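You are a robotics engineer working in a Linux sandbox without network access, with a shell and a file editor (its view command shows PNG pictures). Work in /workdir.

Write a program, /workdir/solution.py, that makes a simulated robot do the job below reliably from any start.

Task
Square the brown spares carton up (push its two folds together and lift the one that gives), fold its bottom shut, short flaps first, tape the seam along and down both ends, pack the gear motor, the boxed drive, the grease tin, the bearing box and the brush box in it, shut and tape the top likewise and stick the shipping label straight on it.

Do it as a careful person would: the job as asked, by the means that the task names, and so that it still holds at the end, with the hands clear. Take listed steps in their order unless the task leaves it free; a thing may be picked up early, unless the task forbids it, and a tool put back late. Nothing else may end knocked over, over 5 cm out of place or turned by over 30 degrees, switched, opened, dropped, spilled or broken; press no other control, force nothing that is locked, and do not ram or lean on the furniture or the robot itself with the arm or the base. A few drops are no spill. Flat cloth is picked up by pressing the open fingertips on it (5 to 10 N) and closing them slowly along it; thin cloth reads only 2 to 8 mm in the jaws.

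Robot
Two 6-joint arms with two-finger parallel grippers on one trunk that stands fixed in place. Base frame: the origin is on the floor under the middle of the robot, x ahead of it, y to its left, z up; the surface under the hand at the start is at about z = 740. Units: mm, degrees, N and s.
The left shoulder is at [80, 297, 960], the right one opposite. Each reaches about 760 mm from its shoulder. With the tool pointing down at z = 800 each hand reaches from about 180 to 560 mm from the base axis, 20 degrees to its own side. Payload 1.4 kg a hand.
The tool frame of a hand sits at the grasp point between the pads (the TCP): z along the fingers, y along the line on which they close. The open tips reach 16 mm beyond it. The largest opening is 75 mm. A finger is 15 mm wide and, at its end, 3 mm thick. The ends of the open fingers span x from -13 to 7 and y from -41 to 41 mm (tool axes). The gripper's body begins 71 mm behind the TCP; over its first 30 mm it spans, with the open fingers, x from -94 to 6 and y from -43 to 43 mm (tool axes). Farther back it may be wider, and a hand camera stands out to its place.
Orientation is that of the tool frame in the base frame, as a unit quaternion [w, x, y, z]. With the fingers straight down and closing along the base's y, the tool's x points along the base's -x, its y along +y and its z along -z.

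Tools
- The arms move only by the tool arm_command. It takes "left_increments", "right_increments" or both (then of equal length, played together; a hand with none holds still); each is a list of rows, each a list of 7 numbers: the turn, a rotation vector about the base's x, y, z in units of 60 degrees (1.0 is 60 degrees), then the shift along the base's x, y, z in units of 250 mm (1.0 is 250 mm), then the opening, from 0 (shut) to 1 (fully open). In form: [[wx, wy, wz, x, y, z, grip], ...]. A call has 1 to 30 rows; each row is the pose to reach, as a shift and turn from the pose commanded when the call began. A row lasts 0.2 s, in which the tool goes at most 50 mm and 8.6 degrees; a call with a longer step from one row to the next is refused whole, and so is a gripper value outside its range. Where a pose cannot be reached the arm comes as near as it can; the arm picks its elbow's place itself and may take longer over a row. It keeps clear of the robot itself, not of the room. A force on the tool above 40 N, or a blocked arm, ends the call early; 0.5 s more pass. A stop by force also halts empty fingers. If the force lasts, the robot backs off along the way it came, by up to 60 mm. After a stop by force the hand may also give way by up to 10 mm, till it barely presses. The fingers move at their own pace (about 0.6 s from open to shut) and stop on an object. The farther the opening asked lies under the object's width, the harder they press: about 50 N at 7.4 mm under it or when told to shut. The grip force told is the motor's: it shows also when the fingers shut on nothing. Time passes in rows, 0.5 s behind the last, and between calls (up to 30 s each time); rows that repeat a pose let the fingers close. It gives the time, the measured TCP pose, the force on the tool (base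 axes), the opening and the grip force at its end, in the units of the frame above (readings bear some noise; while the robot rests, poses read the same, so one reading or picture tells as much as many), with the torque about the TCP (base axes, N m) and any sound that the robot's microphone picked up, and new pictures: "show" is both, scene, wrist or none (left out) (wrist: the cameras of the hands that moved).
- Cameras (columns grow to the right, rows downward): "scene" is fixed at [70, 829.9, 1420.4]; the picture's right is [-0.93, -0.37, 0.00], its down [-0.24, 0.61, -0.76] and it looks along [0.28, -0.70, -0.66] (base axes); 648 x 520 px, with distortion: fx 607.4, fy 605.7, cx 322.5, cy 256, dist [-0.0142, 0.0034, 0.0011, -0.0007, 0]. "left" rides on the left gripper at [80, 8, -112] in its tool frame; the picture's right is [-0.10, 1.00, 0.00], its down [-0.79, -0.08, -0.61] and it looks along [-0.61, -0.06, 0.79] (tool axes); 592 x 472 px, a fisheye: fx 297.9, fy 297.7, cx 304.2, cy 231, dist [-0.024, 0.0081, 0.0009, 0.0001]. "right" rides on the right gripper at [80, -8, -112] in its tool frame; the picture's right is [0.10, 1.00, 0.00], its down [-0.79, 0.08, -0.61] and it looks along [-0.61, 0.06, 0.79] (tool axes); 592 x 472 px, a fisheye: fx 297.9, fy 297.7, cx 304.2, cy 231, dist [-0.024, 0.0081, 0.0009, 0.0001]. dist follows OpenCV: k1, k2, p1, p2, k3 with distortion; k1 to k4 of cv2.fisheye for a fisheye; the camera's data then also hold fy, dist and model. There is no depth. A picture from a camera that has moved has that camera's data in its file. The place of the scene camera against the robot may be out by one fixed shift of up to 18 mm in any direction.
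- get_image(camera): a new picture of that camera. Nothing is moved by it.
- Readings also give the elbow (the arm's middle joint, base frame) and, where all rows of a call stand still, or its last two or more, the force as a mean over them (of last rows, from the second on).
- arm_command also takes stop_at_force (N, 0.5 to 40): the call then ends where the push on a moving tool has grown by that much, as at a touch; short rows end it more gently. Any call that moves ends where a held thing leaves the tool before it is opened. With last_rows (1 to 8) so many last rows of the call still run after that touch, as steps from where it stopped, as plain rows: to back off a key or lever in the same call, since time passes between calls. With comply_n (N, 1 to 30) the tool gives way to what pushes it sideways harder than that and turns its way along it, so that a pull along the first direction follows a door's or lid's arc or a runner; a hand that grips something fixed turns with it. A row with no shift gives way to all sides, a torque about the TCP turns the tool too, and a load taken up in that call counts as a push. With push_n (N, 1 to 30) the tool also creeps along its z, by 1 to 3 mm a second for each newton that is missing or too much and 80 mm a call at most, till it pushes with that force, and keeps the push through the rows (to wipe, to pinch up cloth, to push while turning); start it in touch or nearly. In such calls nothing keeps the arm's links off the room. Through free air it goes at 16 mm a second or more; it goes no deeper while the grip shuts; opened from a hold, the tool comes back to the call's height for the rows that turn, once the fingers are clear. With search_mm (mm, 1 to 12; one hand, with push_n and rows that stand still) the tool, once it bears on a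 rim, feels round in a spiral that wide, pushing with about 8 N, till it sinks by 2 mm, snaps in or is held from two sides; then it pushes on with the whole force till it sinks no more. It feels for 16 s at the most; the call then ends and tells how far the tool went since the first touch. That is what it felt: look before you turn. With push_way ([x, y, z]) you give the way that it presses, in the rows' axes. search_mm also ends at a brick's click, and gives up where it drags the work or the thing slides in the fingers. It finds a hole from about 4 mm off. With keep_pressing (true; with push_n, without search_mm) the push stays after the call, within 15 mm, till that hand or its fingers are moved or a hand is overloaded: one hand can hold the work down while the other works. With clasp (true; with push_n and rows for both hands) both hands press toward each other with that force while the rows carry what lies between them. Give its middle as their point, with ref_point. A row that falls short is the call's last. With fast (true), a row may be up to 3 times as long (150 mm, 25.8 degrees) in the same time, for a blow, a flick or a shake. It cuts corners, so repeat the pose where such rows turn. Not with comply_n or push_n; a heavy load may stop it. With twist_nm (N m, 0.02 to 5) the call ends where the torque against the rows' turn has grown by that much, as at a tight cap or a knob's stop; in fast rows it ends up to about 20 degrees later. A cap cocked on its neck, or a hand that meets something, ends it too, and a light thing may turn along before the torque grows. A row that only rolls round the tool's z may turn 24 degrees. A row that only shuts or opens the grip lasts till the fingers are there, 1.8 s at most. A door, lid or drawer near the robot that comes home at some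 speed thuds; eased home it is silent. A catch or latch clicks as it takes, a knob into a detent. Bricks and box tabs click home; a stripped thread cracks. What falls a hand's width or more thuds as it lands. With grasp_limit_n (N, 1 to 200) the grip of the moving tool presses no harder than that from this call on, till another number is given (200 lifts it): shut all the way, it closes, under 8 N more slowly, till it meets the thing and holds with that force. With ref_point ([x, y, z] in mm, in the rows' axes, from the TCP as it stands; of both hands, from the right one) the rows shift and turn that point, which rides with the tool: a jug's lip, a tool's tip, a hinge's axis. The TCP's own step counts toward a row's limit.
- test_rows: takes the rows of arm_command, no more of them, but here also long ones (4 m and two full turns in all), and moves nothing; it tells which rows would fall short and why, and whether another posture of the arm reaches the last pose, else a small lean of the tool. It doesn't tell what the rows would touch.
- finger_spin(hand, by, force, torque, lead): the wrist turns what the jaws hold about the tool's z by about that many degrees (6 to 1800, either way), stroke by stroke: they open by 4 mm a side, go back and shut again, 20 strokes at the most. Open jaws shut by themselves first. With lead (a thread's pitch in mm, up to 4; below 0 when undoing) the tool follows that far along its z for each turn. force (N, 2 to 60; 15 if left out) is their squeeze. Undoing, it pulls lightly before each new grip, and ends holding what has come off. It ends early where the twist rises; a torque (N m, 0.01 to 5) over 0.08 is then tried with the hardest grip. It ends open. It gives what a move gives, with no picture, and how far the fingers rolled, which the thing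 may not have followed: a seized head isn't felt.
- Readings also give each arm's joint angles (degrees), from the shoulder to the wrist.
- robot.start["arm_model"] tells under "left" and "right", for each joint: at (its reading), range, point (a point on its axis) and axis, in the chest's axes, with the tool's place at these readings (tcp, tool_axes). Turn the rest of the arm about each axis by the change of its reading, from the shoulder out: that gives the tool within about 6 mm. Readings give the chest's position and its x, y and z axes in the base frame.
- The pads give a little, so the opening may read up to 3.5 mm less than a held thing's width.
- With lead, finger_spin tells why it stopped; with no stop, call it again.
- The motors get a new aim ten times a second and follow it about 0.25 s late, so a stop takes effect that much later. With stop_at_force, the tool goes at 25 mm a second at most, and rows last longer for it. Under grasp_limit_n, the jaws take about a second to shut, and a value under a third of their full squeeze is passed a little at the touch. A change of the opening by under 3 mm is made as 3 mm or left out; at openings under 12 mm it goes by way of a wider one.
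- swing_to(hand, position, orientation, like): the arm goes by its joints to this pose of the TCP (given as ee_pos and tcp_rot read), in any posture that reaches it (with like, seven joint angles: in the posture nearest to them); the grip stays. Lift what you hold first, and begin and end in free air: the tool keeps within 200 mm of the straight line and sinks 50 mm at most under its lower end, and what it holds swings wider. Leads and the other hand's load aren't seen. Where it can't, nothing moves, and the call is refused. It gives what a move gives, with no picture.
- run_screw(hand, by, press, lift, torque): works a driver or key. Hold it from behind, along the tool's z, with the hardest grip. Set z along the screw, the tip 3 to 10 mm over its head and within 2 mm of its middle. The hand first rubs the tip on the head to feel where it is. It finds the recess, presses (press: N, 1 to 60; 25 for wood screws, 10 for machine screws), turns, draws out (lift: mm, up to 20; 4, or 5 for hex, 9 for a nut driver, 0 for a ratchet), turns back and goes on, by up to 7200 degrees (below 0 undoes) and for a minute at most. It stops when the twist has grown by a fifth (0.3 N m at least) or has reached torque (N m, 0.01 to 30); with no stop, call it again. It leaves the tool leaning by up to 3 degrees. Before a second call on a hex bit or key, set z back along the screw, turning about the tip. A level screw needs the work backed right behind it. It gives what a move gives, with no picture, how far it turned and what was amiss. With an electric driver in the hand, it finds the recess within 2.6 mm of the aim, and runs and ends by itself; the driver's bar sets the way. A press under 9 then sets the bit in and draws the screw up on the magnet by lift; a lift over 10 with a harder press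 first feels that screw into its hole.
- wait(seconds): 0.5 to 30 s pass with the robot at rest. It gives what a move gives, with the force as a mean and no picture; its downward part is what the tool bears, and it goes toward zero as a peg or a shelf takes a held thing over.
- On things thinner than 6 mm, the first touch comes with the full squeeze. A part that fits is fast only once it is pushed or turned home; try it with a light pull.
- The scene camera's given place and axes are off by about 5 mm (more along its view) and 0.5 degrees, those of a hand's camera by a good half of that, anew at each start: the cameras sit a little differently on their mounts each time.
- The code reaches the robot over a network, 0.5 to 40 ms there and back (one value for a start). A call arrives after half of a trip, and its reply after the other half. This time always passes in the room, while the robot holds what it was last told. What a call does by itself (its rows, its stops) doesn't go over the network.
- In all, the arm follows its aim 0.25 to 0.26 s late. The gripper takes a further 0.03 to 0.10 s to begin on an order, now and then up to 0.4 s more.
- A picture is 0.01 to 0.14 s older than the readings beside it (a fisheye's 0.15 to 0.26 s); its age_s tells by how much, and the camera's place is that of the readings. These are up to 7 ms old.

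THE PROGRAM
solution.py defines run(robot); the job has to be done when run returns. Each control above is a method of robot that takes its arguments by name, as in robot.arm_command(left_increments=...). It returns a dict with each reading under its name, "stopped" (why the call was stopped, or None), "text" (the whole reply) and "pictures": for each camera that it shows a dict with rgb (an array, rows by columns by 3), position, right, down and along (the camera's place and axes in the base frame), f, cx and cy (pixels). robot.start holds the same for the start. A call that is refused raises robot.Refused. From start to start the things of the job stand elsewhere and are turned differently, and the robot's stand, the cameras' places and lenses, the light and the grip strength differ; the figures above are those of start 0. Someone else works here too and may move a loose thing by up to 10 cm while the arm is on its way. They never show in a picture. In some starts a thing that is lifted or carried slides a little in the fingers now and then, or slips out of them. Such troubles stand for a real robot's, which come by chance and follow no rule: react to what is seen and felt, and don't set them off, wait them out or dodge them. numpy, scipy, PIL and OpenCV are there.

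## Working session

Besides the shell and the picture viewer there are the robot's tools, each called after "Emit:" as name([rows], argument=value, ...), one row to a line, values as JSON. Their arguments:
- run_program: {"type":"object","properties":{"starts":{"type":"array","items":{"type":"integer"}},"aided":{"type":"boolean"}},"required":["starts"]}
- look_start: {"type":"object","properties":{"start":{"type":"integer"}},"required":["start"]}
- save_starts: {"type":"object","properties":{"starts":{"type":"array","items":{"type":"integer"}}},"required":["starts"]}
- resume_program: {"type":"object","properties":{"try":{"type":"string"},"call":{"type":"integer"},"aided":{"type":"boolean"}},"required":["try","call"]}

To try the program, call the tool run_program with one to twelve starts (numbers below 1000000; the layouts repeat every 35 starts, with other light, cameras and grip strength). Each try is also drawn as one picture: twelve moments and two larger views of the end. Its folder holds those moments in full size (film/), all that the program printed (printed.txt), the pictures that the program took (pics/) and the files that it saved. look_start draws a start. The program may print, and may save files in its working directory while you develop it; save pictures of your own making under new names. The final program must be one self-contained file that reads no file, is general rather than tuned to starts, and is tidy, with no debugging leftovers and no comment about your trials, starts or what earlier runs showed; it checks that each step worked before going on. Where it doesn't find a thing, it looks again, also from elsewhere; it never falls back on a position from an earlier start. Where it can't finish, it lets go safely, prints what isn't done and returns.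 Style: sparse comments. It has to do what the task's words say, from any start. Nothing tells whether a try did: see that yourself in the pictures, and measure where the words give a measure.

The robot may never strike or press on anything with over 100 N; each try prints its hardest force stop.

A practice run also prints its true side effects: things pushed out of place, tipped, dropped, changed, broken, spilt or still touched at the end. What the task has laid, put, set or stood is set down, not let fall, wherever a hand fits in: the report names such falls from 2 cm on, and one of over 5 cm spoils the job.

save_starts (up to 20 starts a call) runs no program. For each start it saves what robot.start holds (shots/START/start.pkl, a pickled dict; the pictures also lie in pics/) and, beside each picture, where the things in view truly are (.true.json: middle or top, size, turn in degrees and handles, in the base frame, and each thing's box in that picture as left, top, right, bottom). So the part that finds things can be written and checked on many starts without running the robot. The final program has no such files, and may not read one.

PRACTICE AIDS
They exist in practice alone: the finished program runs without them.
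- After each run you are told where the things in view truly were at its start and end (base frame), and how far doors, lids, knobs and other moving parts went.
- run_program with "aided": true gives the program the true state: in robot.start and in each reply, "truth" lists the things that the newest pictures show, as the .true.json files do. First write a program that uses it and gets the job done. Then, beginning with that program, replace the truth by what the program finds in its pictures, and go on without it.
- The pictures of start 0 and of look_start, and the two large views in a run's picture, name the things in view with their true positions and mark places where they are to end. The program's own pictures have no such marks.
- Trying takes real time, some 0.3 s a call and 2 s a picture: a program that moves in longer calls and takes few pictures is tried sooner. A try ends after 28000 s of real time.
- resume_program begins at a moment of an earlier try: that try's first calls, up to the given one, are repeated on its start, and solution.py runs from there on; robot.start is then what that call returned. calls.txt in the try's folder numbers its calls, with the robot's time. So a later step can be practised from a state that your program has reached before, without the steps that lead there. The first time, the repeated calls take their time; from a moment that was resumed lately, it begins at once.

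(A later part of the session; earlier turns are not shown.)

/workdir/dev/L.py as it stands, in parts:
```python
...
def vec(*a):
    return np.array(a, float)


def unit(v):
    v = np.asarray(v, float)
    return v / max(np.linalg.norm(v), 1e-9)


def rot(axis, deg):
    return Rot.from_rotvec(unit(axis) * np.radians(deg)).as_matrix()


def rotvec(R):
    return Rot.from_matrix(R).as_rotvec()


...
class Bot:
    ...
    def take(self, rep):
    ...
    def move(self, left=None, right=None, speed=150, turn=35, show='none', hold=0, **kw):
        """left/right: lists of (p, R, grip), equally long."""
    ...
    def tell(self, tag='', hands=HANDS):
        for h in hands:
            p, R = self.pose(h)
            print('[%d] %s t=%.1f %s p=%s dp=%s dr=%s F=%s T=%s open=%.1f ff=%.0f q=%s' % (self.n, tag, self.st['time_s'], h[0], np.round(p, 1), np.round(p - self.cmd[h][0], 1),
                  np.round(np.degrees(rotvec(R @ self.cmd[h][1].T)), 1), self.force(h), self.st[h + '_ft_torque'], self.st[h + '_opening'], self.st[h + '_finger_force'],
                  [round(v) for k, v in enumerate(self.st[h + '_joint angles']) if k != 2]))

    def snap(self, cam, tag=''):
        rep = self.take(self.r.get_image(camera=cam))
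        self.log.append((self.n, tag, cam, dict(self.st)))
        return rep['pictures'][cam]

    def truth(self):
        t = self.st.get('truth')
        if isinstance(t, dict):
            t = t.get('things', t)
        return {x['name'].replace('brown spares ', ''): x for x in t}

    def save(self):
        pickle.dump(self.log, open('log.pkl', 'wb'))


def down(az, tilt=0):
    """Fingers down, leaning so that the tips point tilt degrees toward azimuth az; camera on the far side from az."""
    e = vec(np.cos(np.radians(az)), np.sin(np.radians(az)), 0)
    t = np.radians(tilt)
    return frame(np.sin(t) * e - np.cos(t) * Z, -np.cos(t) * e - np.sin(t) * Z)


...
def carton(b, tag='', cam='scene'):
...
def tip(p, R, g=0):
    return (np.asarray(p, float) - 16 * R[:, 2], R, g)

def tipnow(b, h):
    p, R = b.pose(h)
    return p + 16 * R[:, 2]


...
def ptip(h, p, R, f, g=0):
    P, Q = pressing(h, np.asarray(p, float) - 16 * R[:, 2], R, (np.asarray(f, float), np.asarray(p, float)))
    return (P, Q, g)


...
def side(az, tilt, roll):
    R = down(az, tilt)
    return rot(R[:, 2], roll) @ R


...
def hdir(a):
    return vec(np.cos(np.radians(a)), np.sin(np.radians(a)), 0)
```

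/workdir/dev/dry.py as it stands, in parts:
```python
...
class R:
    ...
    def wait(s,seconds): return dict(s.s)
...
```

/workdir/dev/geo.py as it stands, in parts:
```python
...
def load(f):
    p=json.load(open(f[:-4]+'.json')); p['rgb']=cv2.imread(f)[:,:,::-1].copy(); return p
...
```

Emit:
run_program(starts=[5], aided=true)

```text
start 5: the program ran to its end; ended at 113 s after 129 calls; force stops 0; side effects: none; picture: runs/022_start5/film.png
truly, at the start (base frame, mm): brown spares carton middle [385.0, 80.0, 742.0], turned -90.0 degrees; gear motor middle [311.0, -405.0, 760.0], turned -94.0 degrees; brown spares carton inside top [340.0, 80.0, 823.0], turned -90.0 degrees; boxed drive middle [587.0, 87.0, 756.0], turned -173.0 degrees; grease tin middle [374.0, -472.0, 760.0], turned 178.0 degrees; bearing box middle [252.0, 440.0, 754.0], turned -60.0 degrees; brush box middle [502.0, 400.0, 751.0], turned -91.0 degrees; shipping label middle [505.0, 295.0, 815.0], turned -90.0 degrees; label feeder middle [531.0, 295.0, 777.0], turned -90.0 degrees; brown spares carton left wall middle [385.0, 115.0, 748.0], turned to 2.0 degrees (shut 90.0, open 0.0); red tape gun middle [409.0, -296.0, 769.0], turned 10.0 degrees; brown spares carton left bottom flap middle [298.0, 115.0, 748.0], turned to 0.0 degrees (shut 90.0, open 0.0); brown spares carton left top flap middle [472.0, 115.0, 748.0], turned to 0.0 degrees (shut 90.0, open 0.0); brown spares carton front bottom flap middle [294.0, 80.0, 742.0], turned to 0.0 degrees (shut 90.0, open 0.0); brown spares carton front top flap middle [476.0, 80.0, 742.0], turned to 0.0 degrees (shut 90.0, open 0.0); brown spares carton right bottom flap middle [298.0, -115.0, 745.0], turned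 to -0.0 degrees (shut 90.0, open 0.0)
truly, at the end (base frame, mm): brown spares carton middle [336.0, 89.0, 742.0], turned -75.0 degrees; gear motor middle [311.0, -405.0, 760.0], turned -94.0 degrees; brown spares carton inside top [293.0, 78.0, 824.0], turned -75.0 degrees; boxed drive middle [587.0, 87.0, 756.0], turned -173.0 degrees; grease tin middle [374.0, -472.0, 760.0], turned 178.0 degrees; bearing box middle [252.0, 440.0, 754.0], turned -60.0 degrees; brush box middle [502.0, 400.0, 751.0], turned -91.0 degrees; shipping label middle [505.0, 295.0, 815.0], turned -90.0 degrees; brown spares carton back wall middle [377.0, -65.0, 751.0], turned to 178.0 degrees (shut 90.0, open 0.0); brown spares carton left wall middle [327.0, 123.0, 748.0], turned to 2.0 degrees (shut 90.0, open 0.0); brown spares carton back bottom flap middle [288.0, -88.0, 751.0], turned to 0.1 degrees (shut 90.0, open 0.0); brown spares carton back top flap middle [465.0, -42.0, 751.0], turned to 0.1 degrees (shut 90.0, open 0.0); brown spares carton left bottom flap middle [243.0, 101.0, 748.0], turned to 0.2 degrees (shut 90.0, open 0.0); red tape gun middle [409.0, -296.0, 769.0], turned 10.0 degrees; brown spares carton left top flap middle [412.0, 145.0, 748.0], turned to 0.3 degrees (shut 90.0, open 0.0); brown spares carton front bottom flap middle [248.0, 66.0, 742.0], turned to -0.0 degrees (shut 90.0, open 0.0)
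truly, parts that move: brown spares carton left wall turns from 90 (shut) to 0 (open) degrees: 2 at the start, 2 to 4.3 on the way, 2 at the end; brown spares carton left bottom flap turns from 90 (shut) to 0 (open) degrees: 0 at the start, 0 to 0.2 on the way, 0.2 at the end; brown spares carton left top flap turns from 90 (shut) to 0 (open) degrees: 0 at the start, 0 to 0.3 on the way, 0.3 at the end; brown spares carton front bottom flap turns from 90 (shut) to 0 (open) degrees: 0 at the start, 0 to 0.1 on the way, -0 at the end; brown spares carton front top flap turns from 90 (shut) to 0 (open) degrees: 0 at the start, 0 to 0.1 on the way, 0.1 at the end; brown spares carton right bottom flap turns from 90 (shut) to 0 (open) degrees: -0 at the start, -0 to -0 on the way, -0 at the end; brown spares carton right wall turns from 90 (shut) to 0 (open) degrees: 2 at the start, 2 to 4.3 on the way, 2 at the end; brown spares carton back wall turns from 90 (shut) to 0 (open) degrees: 178 at the start, 175.7 to 178 on the way, 178 at the end
L 30 -50 R 0 2 real h 4.0 d 392.7 dA [-1.3 -5.1  2.1] [2.0, 2.0, 2.0, 3.8]
L 30 -50 R 18 1 real h 3.4 d 392.7 dA [-1.8 -7.   2.8] [2.0, 2.0, 2.0, 2.0, 2.0]
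L 30 -50 R 18 3 real h 6.0 d 393.2 dA [-1.6 -6.5  2.5] [2.0, 2.0, 2.0, 2.0, 4.3]
L 30 -50 R 18 5 real h 6.7 d 393.0 dA [-3.1 -5.4  1.9] [2.0, 2.0, 2.0, 4.2]
L 30 -50 R 18 7 real h 8.8 d 392.8 dA [-0.9 -3.   0.8] [2.7, 3.3]
L 30 -50 R 10 5 real h 7.1 d 391.8 dA [-1.8 -2.9  1. ] [2.0, 3.2]
L 30 -50 R 10 7 real h 9.8 d 391.0 dA [-3.4 -2.9  1.1] [2.0, 2.2, 3.6]
L 30 -50 R 0 7 real h 9.3 d 392.0 dA [-70.5 -89.   39.5] [2.0, 2.0, 2.0, 2.0, 2.0]
L 30 -50 R -8 2 real h 1.7 d 395.3 dA [-0.2 -3.7  2.2] [2.0, 2.0, 2.0, 3.5]
L 30 -50 R 0 2 real h 16.4 d 374.8 dA [ 21.9 -74.7  78.1] [2.0, 2.0, 2.0, 2.0, 2.0]
```

```bash
cd /workdir; ls; ls dev runs; wc -l dev/*.py
```

```text
__pycache__
dev
pics
runs
shots
solution.py
start0
dev:
L.py
camerr.py
dry.py
e1.py
e10.py
e2.py
e3.py
e4.py
e5.py
e6.py
e7.py
e8.py
e9.py
geo.py
gunlib.py
kin.py
lib0.py
mk.sh
mont.py
pr.sh
shape.py
sil.py
sq.py

runs:
002_start1
004_start20
005_start5
006_start5
007_start5
008_start5
009_start5
010_start5
011_start5
012_start5
013_start5
014_start5
015_start5
016_start5
017_start5
018_start5
019_start5
020_start5
021_start5
022_start5
  320 dev/L.py
   32 dev/camerr.py
   24 dev/dry.py
   23 dev/e1.py
   27 dev/e10.py
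   17 dev/e2.py
   19 dev/e3.py
   11 dev/e4.py
   24 dev/e5.py
   13 dev/e6.py
   26 dev/e7.py
   17 dev/e8.py
    8 dev/e9.py
   31 dev/geo.py
   16 dev/gunlib.py
   91 dev/kin.py
  186 dev/lib0.py
   25 dev/mont.py
   43 dev/shape.py
   18 dev/sil.py
   20 dev/sq.py
  991 total
```

```bash
cd /workdir/dev; cat kin.py shape.py lib0.py
```

```text
import numpy as np
from scipy.spatial.transform import Rotation as Rot

X, Y, Z = np.eye(3)
SIDE = {'left': 1, 'right': -1}
LIMITS = np.array([[-148, 173], [-88, 118], [2, 175], [-88, 88], [2, 178], [-118, 118]], float)


def vec(*a):
    return np.array(a, float)


def unit(v):
    v = np.asarray(v, float)
    return v / max(np.linalg.norm(v), 1e-9)


def rot(axis, deg):
    return Rot.from_rotvec(unit(axis) * np.radians(deg)).as_matrix()


def rotvec(R):
    return Rot.from_matrix(R).as_rotvec()


def frame(z, x):
    """Tool axes with the fingers along z and the camera's side toward x."""
    z = unit(z)
    x = unit(np.asarray(x, float) - np.dot(x, z) * z)
    return np.column_stack([x, np.cross(z, x), z])


def joints_for(hand, p, R):
    """Joint angles (elbow up) for a tool pose, or None where it is out of reach."""
    s = SIDE[hand]
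    w = p - 166.3 * R[:, 2] - 44 * R[:, 0] - vec(60, 300 * s, 960)
    az = np.arctan2(w[1], w[0])
    e, n = vec(np.cos(az), np.sin(az), 0), vec(-np.sin(az), np.cos(az), 0)
    z = R[:, 2]
    out = np.arcsin(np.clip(z @ n, -1, 1))
    pitch = np.arctan2(z @ e, z[2])
    if pitch < -np.pi / 4:
        pitch += 2 * np.pi
    r, h = w @ e - 20 - 74 * np.sin(pitch), w[2] - 74 * np.cos(pitch)
    c = (r * r + h * h - 264 ** 2 - 252.25 ** 2) / (2 * 264 * 252.25)
    if abs(c) > 1:
        return None
    bend = np.arccos(c)
    q2 = np.arctan2(r, h) - np.arctan2(252.25 * np.sin(bend), 264 + 252.25 * np.cos(bend))
    q3 = bend + np.radians(13.76)
    x0 = np.cos(pitch) * e - np.sin(pitch) * Z
    roll = np.arctan2(R[:, 0] @ np.cross(z, x0), R[:, 0] @ x0)
    return np.degrees([-s * az, q2, q3, pitch - q2 - q3, np.pi / 2 + s * out, -s * roll])


def margin(hand, p, R):
    """Degrees left to the nearest joint stop or to the stretched elbow."""
    q = joints_for(hand, p, R)
    if q is None:
        return -99.0
    return min((q - LIMITS[:, 0]).min(), (LIMITS[:, 1] - q).min(), (q[2] - 24) / 2)


def chain(hand, q):
    """Tool pose, and the six joints' points and axes, at the joint angles q."""
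    s = SIDE[hand]
    a = np.radians(q)
    e, n = vec(np.cos(a[0]), -s * np.sin(a[0]), 0), vec(s * np.sin(a[0]), np.cos(a[0]), 0)
    way = lambda t: np.sin(t) * e + np.cos(t) * Z
    pitch = a[1] + a[2] + a[3]
    shoulder = vec(60, 300 * s, 960) + 20 * e
    elbow = shoulder + 264 * way(a[1])
    wrist = elbow + 252.25 * way(a[1] + a[2] - np.radians(13.76))
    w = wrist + 74 * way(pitch)
    x0 = way(pitch + np.pi / 2)
    z = rot(x0, -s * (q[4] - 90)) @ way(pitch)
    R = frame(z, rot(z, -s * q[5]) @ x0)
    points = np.array([shoulder - 20 * e, shoulder, elbow, wrist, w, w])
    return w + R @ vec(44, 0, 166.3), R, points, np.array([-s * Z, n, n, n, -s * x0, -s * z])

STIFFNESS = np.array([80, 80, 80, 10, 10, 10.0])


def pressing(hand, p, R, *loads):
    """The pose to command so that the soft arm rests at (p, R) while it exerts the loads (force, point)."""
    q = joints_for(hand, p, R)
    if q is None:
        return p, R
    _, _, points, axes = chain(hand, q)
    torque = sum(np.einsum('ij,ij->i', axes, np.cross(at - points, f)) for f, at in loads) / 1000
    return chain(hand, q + np.degrees(torque / STIFFNESS))[:2]


def block(lo, hi, step=14):
    axes = [np.linspace(a, b, max(2, int(np.ceil((b - a) / step)) + 1)) for a, b in zip(lo, hi)]
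    P = np.stack(np.meshgrid(*axes), -1).reshape(-1, 3)
    return P[((P == np.array(lo)) | (P == np.array(hi))).any(1)]


def drum(a, b, r, step=16):
    a, b = vec(*a), vec(*b)
    F = frame(b - a, X if abs(unit(b - a)[0]) < .9 else Y)
    t = np.linspace(0, 2 * np.pi, 12, endpoint=False)
    ring = r * (np.outer(np.cos(t), F[:, 0]) + np.outer(np.sin(t), F[:, 1]))
    return np.vstack([ring + a + f * (b - a) for f in np.linspace(0, 1, int(np.linalg.norm(b - a) / step) + 2)])


BODY = np.vstack([block((-94, -43, -86), (6, 43, -65)), drum((-44, 0, -85), (-44, 0, -195), 29),
                  block((-92, -15, -105), (-72, 15, -85)), block((74, -24, -142), (108, 24, -106)),
                  block((-20, -10, -135), (76, 10, -110))])


def finger_points(opening):
    out = []
    for z in np.linspace(16, -60, 12):
        back, thick = np.interp(z, [-48, -30, 16], [-90, -50, -7]), np.interp(z, [-55, 16], [25, 3])
        out += [(x, s * (opening / 2 + t), z) for x in np.linspace(back, 7, 4) for t in (0, thick) for s in (-1, 1)]
    return np.array(out)


def arm_points(hand, p, R, opening, fingers=True):
    """Points on the skin of the gripper, the wrist and the forearm."""
    P = [(np.vstack([finger_points(opening), BODY]) if fingers else BODY) @ R.T + p]
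    q = joints_for(hand, p, R)
    if q is not None:
        _, _, at, axes = chain(hand, q)
        up = axes[4] * -SIDE[hand]
        P += [drum(at[4] + 30 * up, at[4] - 85 * up, 30), drum(at[3] - 35 * axes[3], at[3] + 35 * axes[3], 32), drum(at[2], at[3], 34, 30)]
    return np.vstack(P)


def box_gap(P, centre, axes, half):
    d = np.abs((P - centre) @ axes) - half
    return np.linalg.norm(np.maximum(d, 0), axis=1) + np.minimum(d.max(1), 0)

import pickle, time, json
import cv2

HANDS = ('left', 'right')


class Bot:
    def __init__(self, robot):
        self.r = robot
        self.last = robot.start
        self.cmd = {h: self.pose(h) for h in HANDS}
        self.grip = {h: min(1.0, self.last[h + '_opening'] / 75) for h in HANDS}
        self.st = dict(robot.start)
        self.n = 0
        self.log = []

    def pose(self, h):
        d = getattr(self, 'st', self.last)
        q = d[h + '_tcp_rot']
        return np.array(d[h + '_ee_pos'], float), Rot.from_quat([*q[1:], q[0]]).as_matrix()

    def force(self, h):
        return np.array(self.st[h + '_contact_force'])

    def take(self, rep):
        self.last = rep
        self.st.update(rep)
        self.n += 1
        for ln in rep.get('text', '').split('\n'):
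            if ln.split(':')[0] not in rep and 'joints allow' not in ln and ln.strip() and ln != 'taken':
                print('   >>', self.n, ln[:300])
        return rep

    def move(self, left=None, right=None, speed=150, turn=35, show='none', hold=0, **kw):
        """left/right: lists of (p, R, grip), equally long."""
        paths = {h: w for h, w in (('left', left), ('right', right)) if w}
        cur = {h: (*self.cmd[h], self.grip[h]) for h in paths}
        rows = {h: [] for h in paths}
        for i in range(max(len(w) for w in paths.values())):
            nxt = {}
            for h, w in paths.items():
                t = w[min(i, len(w) - 1)]
                nxt[h] = tuple(c if v is None else v for c, v in zip(cur[h], tuple(t) + (None,) * (3 - len(t))))
            n = max(max(np.linalg.norm(nxt[h][0] - cur[h][0]) / (speed * .2), np.degrees(np.linalg.norm(rotvec(nxt[h][1] @ cur[h][1].T))) / (turn * .2)) for h in paths)
            n = max(1, int(np.ceil(n - 1e-6)))
            for h in paths:
                w = rotvec(nxt[h][1] @ cur[h][1].T)
                for k in range(1, n + 1):
                    f = k / n
                    rows[h].append((cur[h][0] + f * (nxt[h][0] - cur[h][0]), Rot.from_rotvec(f * w).as_matrix() @ cur[h][1], nxt[h][2]))
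            cur = nxt
        for h in rows:
            rows[h] += [rows[h][-1]] * hold
        N = len(next(iter(rows.values())))
        for h in rows:
            m = [margin(h, p, R) for p, R, g in rows[h]]
            if min(m) < 1:
                k = int(np.argmin(m))
                print('!! REACH', h, k, N, np.round(rows[h][k][0]), joints_for(h, *rows[h][k][:2]))
        i = 0
        while i < N:
            j = min(N, i + (24 if N - i > 24 else 30))
            args = {}
            for h in rows:
                p0, R0 = self.cmd[h]
                args[h + '_increments'] = [[*(rotvec(R @ R0.T) / np.radians(60)), *((p - p0) / 250), float(g)] for p, R, g in rows[h][i:j]]
                args[h + '_increments'] = [[float(v) for v in r] for r in args[h + '_increments']]
            if j == N and show != 'none':
                args['show'] = show
            rep = self.take(self.r.arm_command(**args, **kw))
            for h in rows:
                self.cmd[h] = rows[h][j - 1][:2]
                self.grip[h] = rows[h][j - 1][2]
            if rep['stopped']:
                print('STOPPED', rep['stopped'])
                for h in rows:
                    self.cmd[h] = self.pose(h)
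                return rep
            i = j
        return rep

    def tell(self, tag='', hands=HANDS):
        for h in hands:
            p, R = self.pose(h)
            print('[%d] %s t=%.1f %s p=%s dp=%s dr=%s F=%s T=%s open=%.1f ff=%.0f q=%s' % (self.n, tag, self.st['time_s'], h[0], np.round(p, 1), np.round(p - self.cmd[h][0], 1),
                  np.round(np.degrees(rotvec(R @ self.cmd[h][1].T)), 1), self.force(h), self.st[h + '_ft_torque'], self.st[h + '_opening'], self.st[h + '_finger_force'],
                  [round(v) for k, v in enumerate(self.st[h + '_joint angles']) if k != 2]))

    def snap(self, cam, tag=''):
        rep = self.take(self.r.get_image(camera=cam))
        self.log.append((self.n, tag, cam, dict(self.st)))
        return rep['pictures'][cam]

    def truth(self):
        t = self.st.get('truth')
        if isinstance(t, dict):
            t = t.get('things', t)
        return {x['name'].replace('brown spares ', ''): x for x in t}

    def save(self):
        pickle.dump(self.log, open('log.pkl', 'wb'))


def down(az, tilt=0):
    """Fingers down, leaning so that the tips point tilt degrees toward azimuth az; camera on the far side from az."""
    e = vec(np.cos(np.radians(az)), np.sin(np.radians(az)), 0)
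    t = np.radians(tilt)
    return frame(np.sin(t) * e - np.cos(t) * Z, -np.cos(t) * e - np.sin(t) * Z)


def cam_at(hand, c, target, up):
    """Tool pose which puts the hand camera at c, looking at target."""
    s = SIDE[hand]
    A = np.array([[-0.10 * s, 1, 0], [-0.79, -0.08 * s, -0.61], [-0.61, -0.06 * s, 0.79]]).T
    A = Rot.from_matrix(A).as_matrix()
    z = unit(np.asarray(target, float) - c)
    d = unit(np.asarray(up, float) - np.dot(up, z) * z)
    R = np.column_stack([np.cross(d, z), d, z]) @ A.T
    return c - R @ vec(80, 8 * s, -112), R


def look(b, hand, c, target, up, g=1):
    p, R = cam_at(hand, np.asarray(c, float), target, up)
    print('look', hand, np.round(p), joints_for(hand, p, R) if joints_for(hand, p, R) is None else np.round(joints_for(hand, p, R)))
    return (p, R, g)


def carton(b, tag='', cam='scene'):
    if cam:
        b.snap(cam, tag)
    t = b.truth()
    c = t.get('carton')
    s = '' if c is None else 'c=%s yaw=%s tilt=%s' % (c['centre'], c['yaw'], c['tilt'])
    print('   CARTON', tag, s, ' '.join('%s=%d' % (''.join(w[0] for w in k.split()[1:]), v['now']) for k, v in sorted(t.items()) if 'now' in v))
    return t


def tip(p, R, g=0):
    return (np.asarray(p, float) - 16 * R[:, 2], R, g)

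def tipnow(b, h):
    p, R = b.pose(h)
    return p + 16 * R[:, 2]


def touch(b, h, R, xy, z0, z1, f=4, g=0):
    b.move(**{h: [tip(vec(*xy, z0), R, g)]}, speed=60)
    b.move(**{h: [tip(vec(*xy, z1), R, g)]}, speed=10, stop_at_force=f)
    b.tell('touch', [h])
    return tipnow(b, h)[2]



def ptip(h, p, R, f, g=0):
    P, Q = pressing(h, np.asarray(p, float) - 16 * R[:, 2], R, (np.asarray(f, float), np.asarray(p, float)))
    return (P, Q, g)


def true_boxes(things):
    out = {}
    for t in things:
        if 'size' in t and len(t['size']) == 3 and 'carton' not in t['name']:
            out[t['name']] = (vec(*t['centre']), rot(Z, t['yaw']), np.maximum(vec(*t['size']) / 2, 1))
    return out


def gaps(hand, p, R, g, boxes):
    P = arm_points(hand, p, R, 75 * g)
    o = {k: round(float(box_gap(P, *v).min())) for k, v in boxes.items()}
    o['table'] = round(float(arm_points(hand, p, R, 75 * g, False)[:, 2].min() - 740))
    return {k: v for k, v in o.items() if v < 40}


def side(az, tilt, roll):
    R = down(az, tilt)
    return rot(R[:, 2], roll) @ R


ROLLER = vec(141, -50, 0)
def gunR(lead, lam):
    t = np.radians(lam)
    x = -np.cos(t) * Z - np.sin(t) * lead; y = np.sin(t) * Z - np.cos(t) * lead
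    return np.column_stack([x, y, np.cross(x, y)])
def hdir(a):
    return vec(np.cos(np.radians(a)), np.sin(np.radians(a)), 0)
```

```bash
cd /workdir/dev; cat gunlib.py sq.py e6.py e10.py mk.sh dry.py mont.py pr.sh
```

```text
beta = 38
gp, gR = vec(-55, -17, -10), down(0, beta)
def gun(c, G, f=(0,0,0), w=3.8):
    p, R = c + G @ (gp - ROLLER), G @ gR
    return (*pressing('right', p, R, (vec(*f), c), (w * Z, c + G @ (vec(20,-10,0) - ROLLER))), 0)
def roller(b):
    p, R = b.pose('right'); G = R @ gR.T
    return np.round(p - G @ (gp - ROLLER), 1)
def slerp(A, B, f):
    return Rot.from_rotvec(f * rotvec(B @ A.T)).as_matrix() @ A
G0 = rot(Z, 10); c0 = vec(409,-296,769) + G0 @ ROLLER
def takegun(b):
    p, R, _ = gun(c0, G0, w=0)
    b.move(right=[(p + 110*Z, R, .8)]); b.move(right=[(p, R, .8)], speed=80, hold=1)
    b.move(right=[(p, R, 0)], hold=4)
    b.move(right=[gun(c0 + 5*Z, G0), gun(c0 + 150*Z, G0)], speed=80)
def slerp(A, B, f):
    return Rot.from_rotvec(f * rotvec(B @ A.T)).as_matrix() @ A
def both(b, w, **kw):
    return b.move(left=[a for a, _ in w], right=[a for _, a in w], **kw)
def open_up(b, x=360):
    RL = side(-50, 40, -90); RR = down(0, 15)
    b.move(left=[tip(vec(x,215,870), RL), tip(vec(x,210,750), RL)], right=[tip(vec(x,-212,870), RR),tip(vec(x,-210,750), RR)])
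    b.move(left=[ptip('left', (x,210,740), RL, (0,0,-3))], right=[ptip('right', (x,-210,741), RR, (0,0,-3))], speed=30)
    zl, zr = tipnow(b,'left')[2], tipnow(b,'right')[2]
    both(b, [(ptip('left', (x,208,zl+1), RL, (0,0,0)), ptip('right', (x,-208,zr+2), RR, (0,0,0))), (ptip('left', (x,198,zl+1), RL, (0,-4,0)), ptip('right', (x,-198,zr+2), RR, (0,4,0)))], speed=40)
    A, C = tipnow(b,'left'), tipnow(b,'right'); A[2] = zl
    print(np.round([zl, zr],1), np.round(A,1), np.round(C,1))
    def at(th, f, dl=8, sh=0, dn=0, R=RR):
        t, t0 = np.radians([th, 2])
        c = C + 160 * vec(0, np.cos(t0) - np.cos(t), np.sin(t) - np.sin(t0))
        u = unit(A - c)
        return ptip('left', A - sh*Y + (Z if dl == 0 else 0), RL, -f*u*[1,1,0] - dl*Z), ptip('right', c - sh*Y, R, f*u - dn*Z)
    both(b, [at(*s) for s in [(2,4),(2,8),(5,12),(9,20),(14,20),(22,14),(35,8)]], speed=50)
    print('d', np.linalg.norm(tipnow(b,'left') - tipnow(b,'right')) - np.linalg.norm(A - C))
    return at, RL, RR, A
def run(robot):
    b = Bot(robot)
    at, RL, RR, A = open_up(b); carton(b)
    R2 = rot(X, -22) @ down(0, 25)
    both(b, [at(*s) for s in [(45,5,0,5),(60,4,0,50),(75,3,0,80,0,slerp(RR,R2,.4)),(90,3,0,100,0,slerp(RR,R2,.8)),(100,2,0,100,3,R2)]], speed=60); b.tell(); carton(b)
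    b.move(left=[tip(A + vec(-20,-50,50), RL), tip(vec(320,300,900), RL)]); carton(b)
    for th in range(110, 171, 20):
        b.move(right=[at(th, 1, 0, 100, 3, R2)[1]], speed=50, hold=1); b.tell('', ['right']); carton(b)
    b.move(right=[at(th, 0, 0, 100, 0, R2)[1] for th in range(170, 80, -10)], speed=60); carton(b)
    p, R = b.cmd['right']
    b.move(right=[(p + vec(0,-80,40), R)]); carton(b)
    b.take(robot.wait(seconds=5)); carton(b)
    b.save()
def trial(b, leanL, leanR, hR, F, azL=-50, off=-22):
    c = b.truth().get('carton', b.c); b.c = c
    ey, ex = -hdir(c['yaw']), hdir(c['yaw'] + 90)
    A = vec(*c['centre']) + 115*ey + off*ex; C = A - 390*ey; A[2] = C[2] = 740
    RL = side(azL, leanL, -90)
    RR = rot(X, leanR) @ down(0, 20)
    b.move(left=[tip(A + 7*ey + 12*Z, RL)], right=[tip(C - 12*ey + 12*Z, RR)])
    b.move(left=[ptip('left', A + 7*ey - 2*Z, RL, (0,0,-6))], right=[ptip('right', C - 12*ey + Z, RR, (0,0,-3))], speed=30)
    A, zr = tipnow(b,'left'), tipnow(b,'right')[2]
    C[2] = zr + hR
    b.move(right=[ptip('right', C - 10*ey, RR, (0,0,0)), ptip('right', C, RR, (0,0,0)), ptip('right', C + 3*ey, RR, 4*ey)], speed=40)
    C = tipnow(b,'right'); u = unit(A - C)
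    out = []
    for f in F:
        both(b, [(ptip('left', A, RL, -f*u - 7*Z), ptip('right', C + 7*Z, RR, f*u))], speed=60)
        b.snap('scene'); t = b.truth()
        out += [v['now'] for k, v in t.items() if 'wall' in k and 'back' not in k][:1]
        if out[-1] > 2.8: break
    print('L', leanL, azL, 'R', leanR, hR, 'real h %.1f' % (C[2] - zr), 'd %.1f' % np.linalg.norm(A - C), 'dA', np.round(tipnow(b,'left') - A, 1), out)
    both(b, [(ptip('left', A, RL, -3*Z), ptip('right', C, RR, 0*u)), (tip(A + 12*Z + 5*ey, RL), tip(C - 8*ey + 5*Z, RR))], speed=100)
    b.snap('scene')
def run(robot):
    b = Bot(robot); b.c = None
    b.move(left=[tip(vec(350,215,870), side(-50,40,-90))], right=[tip(vec(350,-212,870), down(0,15))])
    F = (8, 12, 17, 23, 29)
    for a in [(30,0,2), (30,18,1), (30,18,3), (30,18,5), (30,18,7), (30,10,5), (30,10,7), (30,0,7), (30,-8,2), (30,0,2)]:
        trial(b, *a, F)
#!/bin/bash
cd /workdir/dev; cat kin.py shape.py lib0.py "$@" > ../solution.py; python3 -m py_compile ../solution.py; cat kin.py shape.py lib0.py > L.py
# dry run of solution.py with an ideal robot
import sys,pickle,json,numpy as np,importlib.util
from scipy.spatial.transform import Rotation as Rot
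st=pickle.load(open('/workdir/shots/%s/start.pkl'%(sys.argv[1] if len(sys.argv)>1 else 5),'rb'))
class Any(dict):
    def __missing__(s,k): return Any(now=0,centre=[0,0,0],yaw=0,tilt=0)
class R:
    Refused=RuntimeError
    def __init__(s):
        s.start=dict(st); s.start['truth']=json.load(open('/workdir/shots/5/pics/000_scene.true.json'))['things']; s.s=dict(s.start); s.s['text']=''; s.s['stopped']=None
    def arm_command(s,**k):
        for h in('left','right'):
            r=k.get(h+'_increments')
            if r:
                A=np.vstack([np.zeros(7),r]); assert len(r)<=30
                assert np.linalg.norm(np.diff(A[:,3:6],axis=0),axis=1).max()*250<=50
                r=r[-1]; q=s.s[h+'_tcp_rot']; Q=(Rot.from_rotvec(np.radians(60)*np.array(r[:3]))*Rot.from_quat([*q[1:],q[0]])).as_quat()
                s.s[h+'_tcp_rot']=[Q[3],*Q[:3]]; s.s[h+'_ee_pos']=list(np.array(s.s[h+'_ee_pos'])+250*np.array(r[3:6])); s.s[h+'_opening']=75*r[6]; n=len(A)
        s.s['time_s']+=n*.2+.3
        return dict(s.s)
    def get_image(s,camera): return dict(s.s)
    def wait(s,seconds): return dict(s.s)
sp=importlib.util.spec_from_file_location('sol','/workdir/solution.py'); m=importlib.util.module_from_spec(sp); sp.loader.exec_module(m)
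import os; os.chdir('/tmp'); m.run(R())
#!/usr/bin/env python3
import sys,cv2,glob,numpy as np,os
# usage: mont.py run cols scale [ids...]
run=sys.argv[1]
if run=='last': run=sorted(glob.glob('/workdir/runs/*'),key=lambda s:(int(os.path.basename(s).split('_')[0]),s))[-1]
elif not os.path.isdir(run): run=sorted(glob.glob('/workdir/runs/%s*'%run))[-1]
cols=int(sys.argv[2]); sc=float(sys.argv[3])
fs=sorted(glob.glob(run+'/pics/*.png'))
if len(sys.argv)>4:
    o=[]
    for a in sys.argv[4:]:
        if ':' in a: 
            i,j=a.split(':'); o+=fs[int(i) if i else None:int(j) if j else None]
        else: o+=[f for f in fs if os.path.basename(f).startswith(a) or os.path.basename(f)[:-4].endswith('_'+a)]
    fs=o
ims=[]
for f in fs:
    im=cv2.imread(f)
    if 'scene' not in os.path.basename(f): im=im[::-1,::-1]
    im=cv2.resize(im,(int(600*sc),int(480*sc)),interpolation=cv2.INTER_CUBIC if sc>1 else cv2.INTER_AREA)
    cv2.putText(im,os.path.basename(f)[:-4],(4,16),0,.55,(0,255,255),1)
    ims.append(im)
while len(ims)%cols: ims.append(ims[0]*0)
cv2.imwrite('/tmp/m.png',np.vstack([np.hstack(ims[i:i+cols]) for i in range(0,len(ims),cols)]))
print(run,len(fs))
#!/bin/bash
cut -c1-${1:-190} $(ls -d /workdir/runs/* | sort -t/ -k4 -n | tail -1)/printed.txt
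```

View /workdir/start0/pics/000_scene.png

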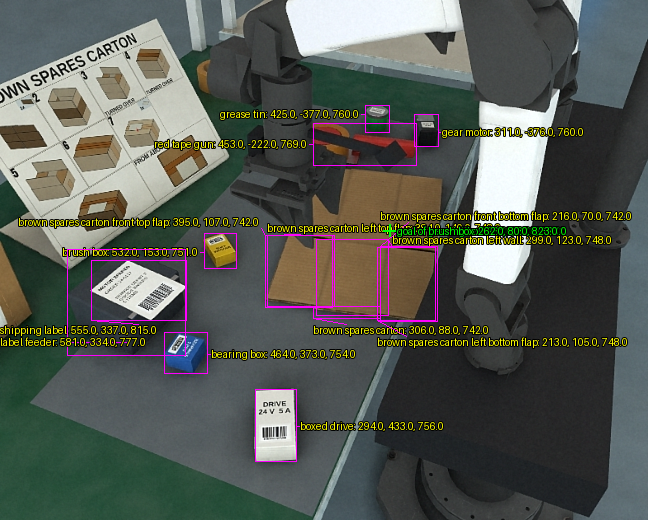

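```bash
cd /workdir; ls shots/5 shots/5/pics runs/022_start5; python3 -c "
import json
t=json.load(open('shots/5/pics/000_scene.true.json'))
for k,v in t.items():
    if k!='things': print(k,v)
for x in t['things']: print(x)
"
```

```text
runs/022_start5:
calls.txt
film
film.png
pics
printed.txt
solution.py

shots/5:
pics
start.pkl

shots/5/pics:
000_left.json
000_left.png
000_left.true.json
000_right.json
000_right.png
000_right.true.json
000_scene.json
000_scene.png
000_scene.true.json
time_s 0.0
{'name': 'brown spares carton', 'centre': [385.0, 80.0, 742.0], 'size': [230.0, 101.0, 4.0], 'yaw': -90.0, 'tilt': 0, 'foot_top_z': [740.0, 743.0]}
{'name': 'gear motor', 'centre': [311.0, -405.0, 760.0], 'size': [40.0, 92.0, 40.0], 'yaw': -94.0, 'tilt': 0, 'foot_top_z': [740.0, 780.0], 'box': [478, 389, 515, 430]}
{'name': 'brown spares carton inside', 'top': [340.0, 80.0, 823.0], 'size': [218.0, 148.0], 'yaw': -90.0}
{'name': 'boxed drive', 'centre': [587.0, 87.0, 756.0], 'size': [50.0, 85.0, 32.0], 'yaw': -173.0, 'tilt': 0, 'foot_top_z': [740.0, 772.0], 'box': [354, 187, 394, 221]}
{'name': 'grease tin', 'centre': [374.0, -472.0, 760.0], 'size': [50.0, 50.0, 40.0], 'yaw': 178.0, 'tilt': 0, 'foot_top_z': [740.0, 780.0], 'box': [520, 392, 543, 416]}
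{'name': 'bearing box', 'centre': [252.0, 440.0, 754.0], 'size': [42.0, 42.0, 28.0], 'yaw': -60.0, 'tilt': 0, 'foot_top_z': [740.0, 768.0], 'box': [170, 231, 191, 250]}
{'name': 'brush box', 'centre': [502.0, 400.0, 751.0], 'size': [36.0, 56.0, 22.0], 'yaw': -91.0, 'tilt': 0, 'foot_top_z': [740.0, 762.0]}
{'name': 'shipping label', 'centre': [505.0, 295.0, 815.0], 'size': [76.0, 114.0, 0.0], 'yaw': -90.0, 'tilt': 0, 'foot_top_z': [814.0, 816.0], 'box': [272, 153, 309, 207]}
{'name': 'label feeder', 'centre': [531.0, 295.0, 777.0], 'size': [120.0, 118.0, 75.0], 'yaw': -90.0, 'tilt': 0, 'foot_top_z': [740.0, 815.0], 'box': [266, 142, 323, 209]}
{'name': 'brown spares carton left wall', 'centre': [385.0, 115.0, 748.0], 'moves': 'turns', 'axis': [-1.0, 0.0, 0.0], 'pivot': [385.0, 35.0, 749.0], 'now': 2.0, 'shut_open': [90.0, 0.0], 'box': [283, 233, 358, 299]}
{'name': 'red tape gun', 'centre': [409.0, -296.0, 769.0], 'size': [307.0, 125.0, 58.0], 'yaw': 10.0, 'tilt': 0, 'foot_top_z': [740.0, 798.0], 'handles': [[320.0, -329.0, 769.0]], 'box': [450, 295, 525, 417]}
{'name': 'brown spares carton left bottom flap', 'centre': [298.0, 115.0, 748.0], 'handles': [[265.0, 89.0, 749.0]], 'moves': 'turns', 'axis': [0.0, -1.0, 0.03], 'pivot': [338.0, 115.0, 748.0], 'now': 0.0, 'shut_open': [90.0, 0.0], 'box': [265, 265, 337, 327]}
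{'name': 'brown spares carton left top flap', 'centre': [472.0, 115.0, 748.0], 'handles': [[505.0, 115.0, 748.0]], 'moves': 'turns', 'axis': [0.0, 1.0, -0.03], 'pivot': [432.0, 115.0, 748.0], 'now': 0.0, 'shut_open': [90.0, 0.0], 'box': [305, 207, 375, 266]}
{'name': 'brown spares carton front bottom flap', 'centre': [294.0, 80.0, 742.0], 'handles': [[261.0, 117.0, 742.0]], 'moves': 'turns', 'axis': [0.0, 1.0, 0.0], 'pivot': [334.0, 80.0, 742.0], 'now': 0.0, 'shut_open': [90.0, 0.0], 'box': [265, 293, 342, 344]}
{'name': 'brown spares carton front top flap', 'centre': [476.0, 80.0, 742.0], 'handles': [[509.0, 80.0, 742.0]], 'moves': 'turns', 'axis': [0.0, -1.0, 0.0], 'pivot': [436.0, 80.0, 742.0], 'now': 0.0, 'shut_open': [90.0, 0.0], 'box': [322, 207, 377, 266]}
{'name': 'brown spares carton right bottom flap', 'centre': [298.0, -115.0, 745.0], 'handles': [[265.0, -89.0, 744.0]], 'moves': 'turns', 'axis': [0.0, 1.0, -0.03], 'pivot': [338.0, -115.0, 745.0], 'now': -0.0, 'shut_open': [90.0, 0.0]}
```

```bash
cd /workdir/dev; cat > sq.py <<'EOF'
def slerp(A, B, f):
    return Rot.from_rotvec(f * rotvec(B @ A.T)).as_matrix() @ A
def both(b, w, **kw):
    return b.move(left=[a for a, _ in w], right=[a for _, a in w], **kw)
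def open_up(b, off=-22):
    RL = side(-50, 30, -90); RR = rot(X, 14) @ down(0, 20)
    b.move(left=[tip(vec(350,215,870), RL)], right=[tip(vec(350,-212,870), RR)])
    c = b.truth()['carton']
    for hR in (6, 4, 2):
        c = b.truth().get('carton', c)
        ey, ex = -hdir(c['yaw']), hdir(c['yaw'] + 90)
        A = vec(*c['centre']) + 115*ey + off*ex; C = A - 390*ey; A[2] = C[2] = 740
        b.move(left=[tip(A + 7*ey + 12*Z, RL)], right=[tip(C - 12*ey + 12*Z, RR)])
        b.move(left=[ptip('left', A + 7*ey - 2*Z, RL, (0,0,-6))], right=[ptip('right', C - 12*ey + Z, RR, (0,0,-3))], speed=30)
        A, zr = tipnow(b,'left'), tipnow(b,'right')[2]
        C[2] = zr + hR
        b.move(right=[ptip('right', C - 10*ey, RR, (0,0,0)), ptip('right', C, RR, (0,0,0)), ptip('right', C + 3*ey, RR, 4*ey)], speed=40)
        C = tipnow(b,'right')
        def at(th, f, dl=7, sh=0, dn=0, R=RR, A=A, C=C, ey=ey):
            t, t0 = np.radians([th, 2])
            c = C + 160 * (ey * (np.cos(t0) - np.cos(t)) + Z * (np.sin(t) - np.sin(t0)))
            u = unit(A - c)
            return ptip('left', A - sh*ey + (Z if dl == 0 else 0), RL, -f*u*[1,1,0] - dl*Z), ptip('right', c - sh*ey, R, f*u - dn*Z)
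        both(b, [at(*s) for s in [(2,4),(3,8),(4.5,12),(4.5,17),(4.5,23),(9,22),(14,20),(22,14),(35,8)]], speed=50)
        d = np.linalg.norm(tipnow(b,'left') - tipnow(b,'right')) - np.linalg.norm(A - C)
        print('h', C[2] - zr, 'd', d)
        if d < -12:
            return at, RL, RR, A
        both(b, [at(14, 8), at(2, 4), at(2, 0, 3), (tip(A + 12*Z + 5*ey, RL), tip(C - 8*ey + 5*Z, RR))], speed=60)
        b.snap('scene')
EOF
cat > e6.py <<'EOF'
def run(robot):
    b = Bot(robot)
    at, RL, RR, A = open_up(b); carton(b)
    R2 = rot(X, -22) @ down(0, 25)
    R1 = rot(X, 30) @ down(0, 20)
    both(b, [at(*s) for s in [(45,5,0,5),(60,4,0,50),(75,3,0,80),(90,3,0,100)]], speed=60); b.tell(); carton(b, '90')
    both(b, [at(th,0,0,100) for th in (75,60,45,30,20)], speed=60); carton(b, 'rel')
    both(b, [at(th,4,0,100) for th in (30,45,60,75,90)], speed=60); carton(b, '90')
    b.take(robot.wait(seconds=25)); b.tell()
    both(b, [at(th,0,0,100) for th in (75,60,45,30,20)], speed=60); carton(b, 'rel after 25 s')
    both(b, [at(*s) for s in [(30,4,0,100),(45,4,0,100),(60,4,0,100),(75,3,0,100,0,slerp(RR,R2,.4)),(90,3,0,100,0,slerp(RR,R2,.8)),(100,2,0,100,3,R2)]], speed=60); b.tell(); carton(b)
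    b.move(left=[tip(A + vec(-20,-50,50), RL), tip(vec(320,300,900), RL)]); carton(b)
    for th in range(110, 171, 20):
        b.move(right=[at(th, 1, 0, 100, 3, R2)[1]], speed=50, hold=1); b.tell('', ['right']); carton(b)
    b.move(right=[at(th, 0, 0, 100, 0, R2)[1] for th in range(170, 80, -10)], speed=60); carton(b)
    p, R = b.cmd['right']
    b.move(right=[(p + vec(0,-80,40), R)]); carton(b)
    b.take(robot.wait(seconds=5)); carton(b)
    b.save()
EOF
./mk.sh sq.py e6.py; python3 dry.py 2>&1 | grep -E "REACH|Error" | head
```

```text
(no output)
```

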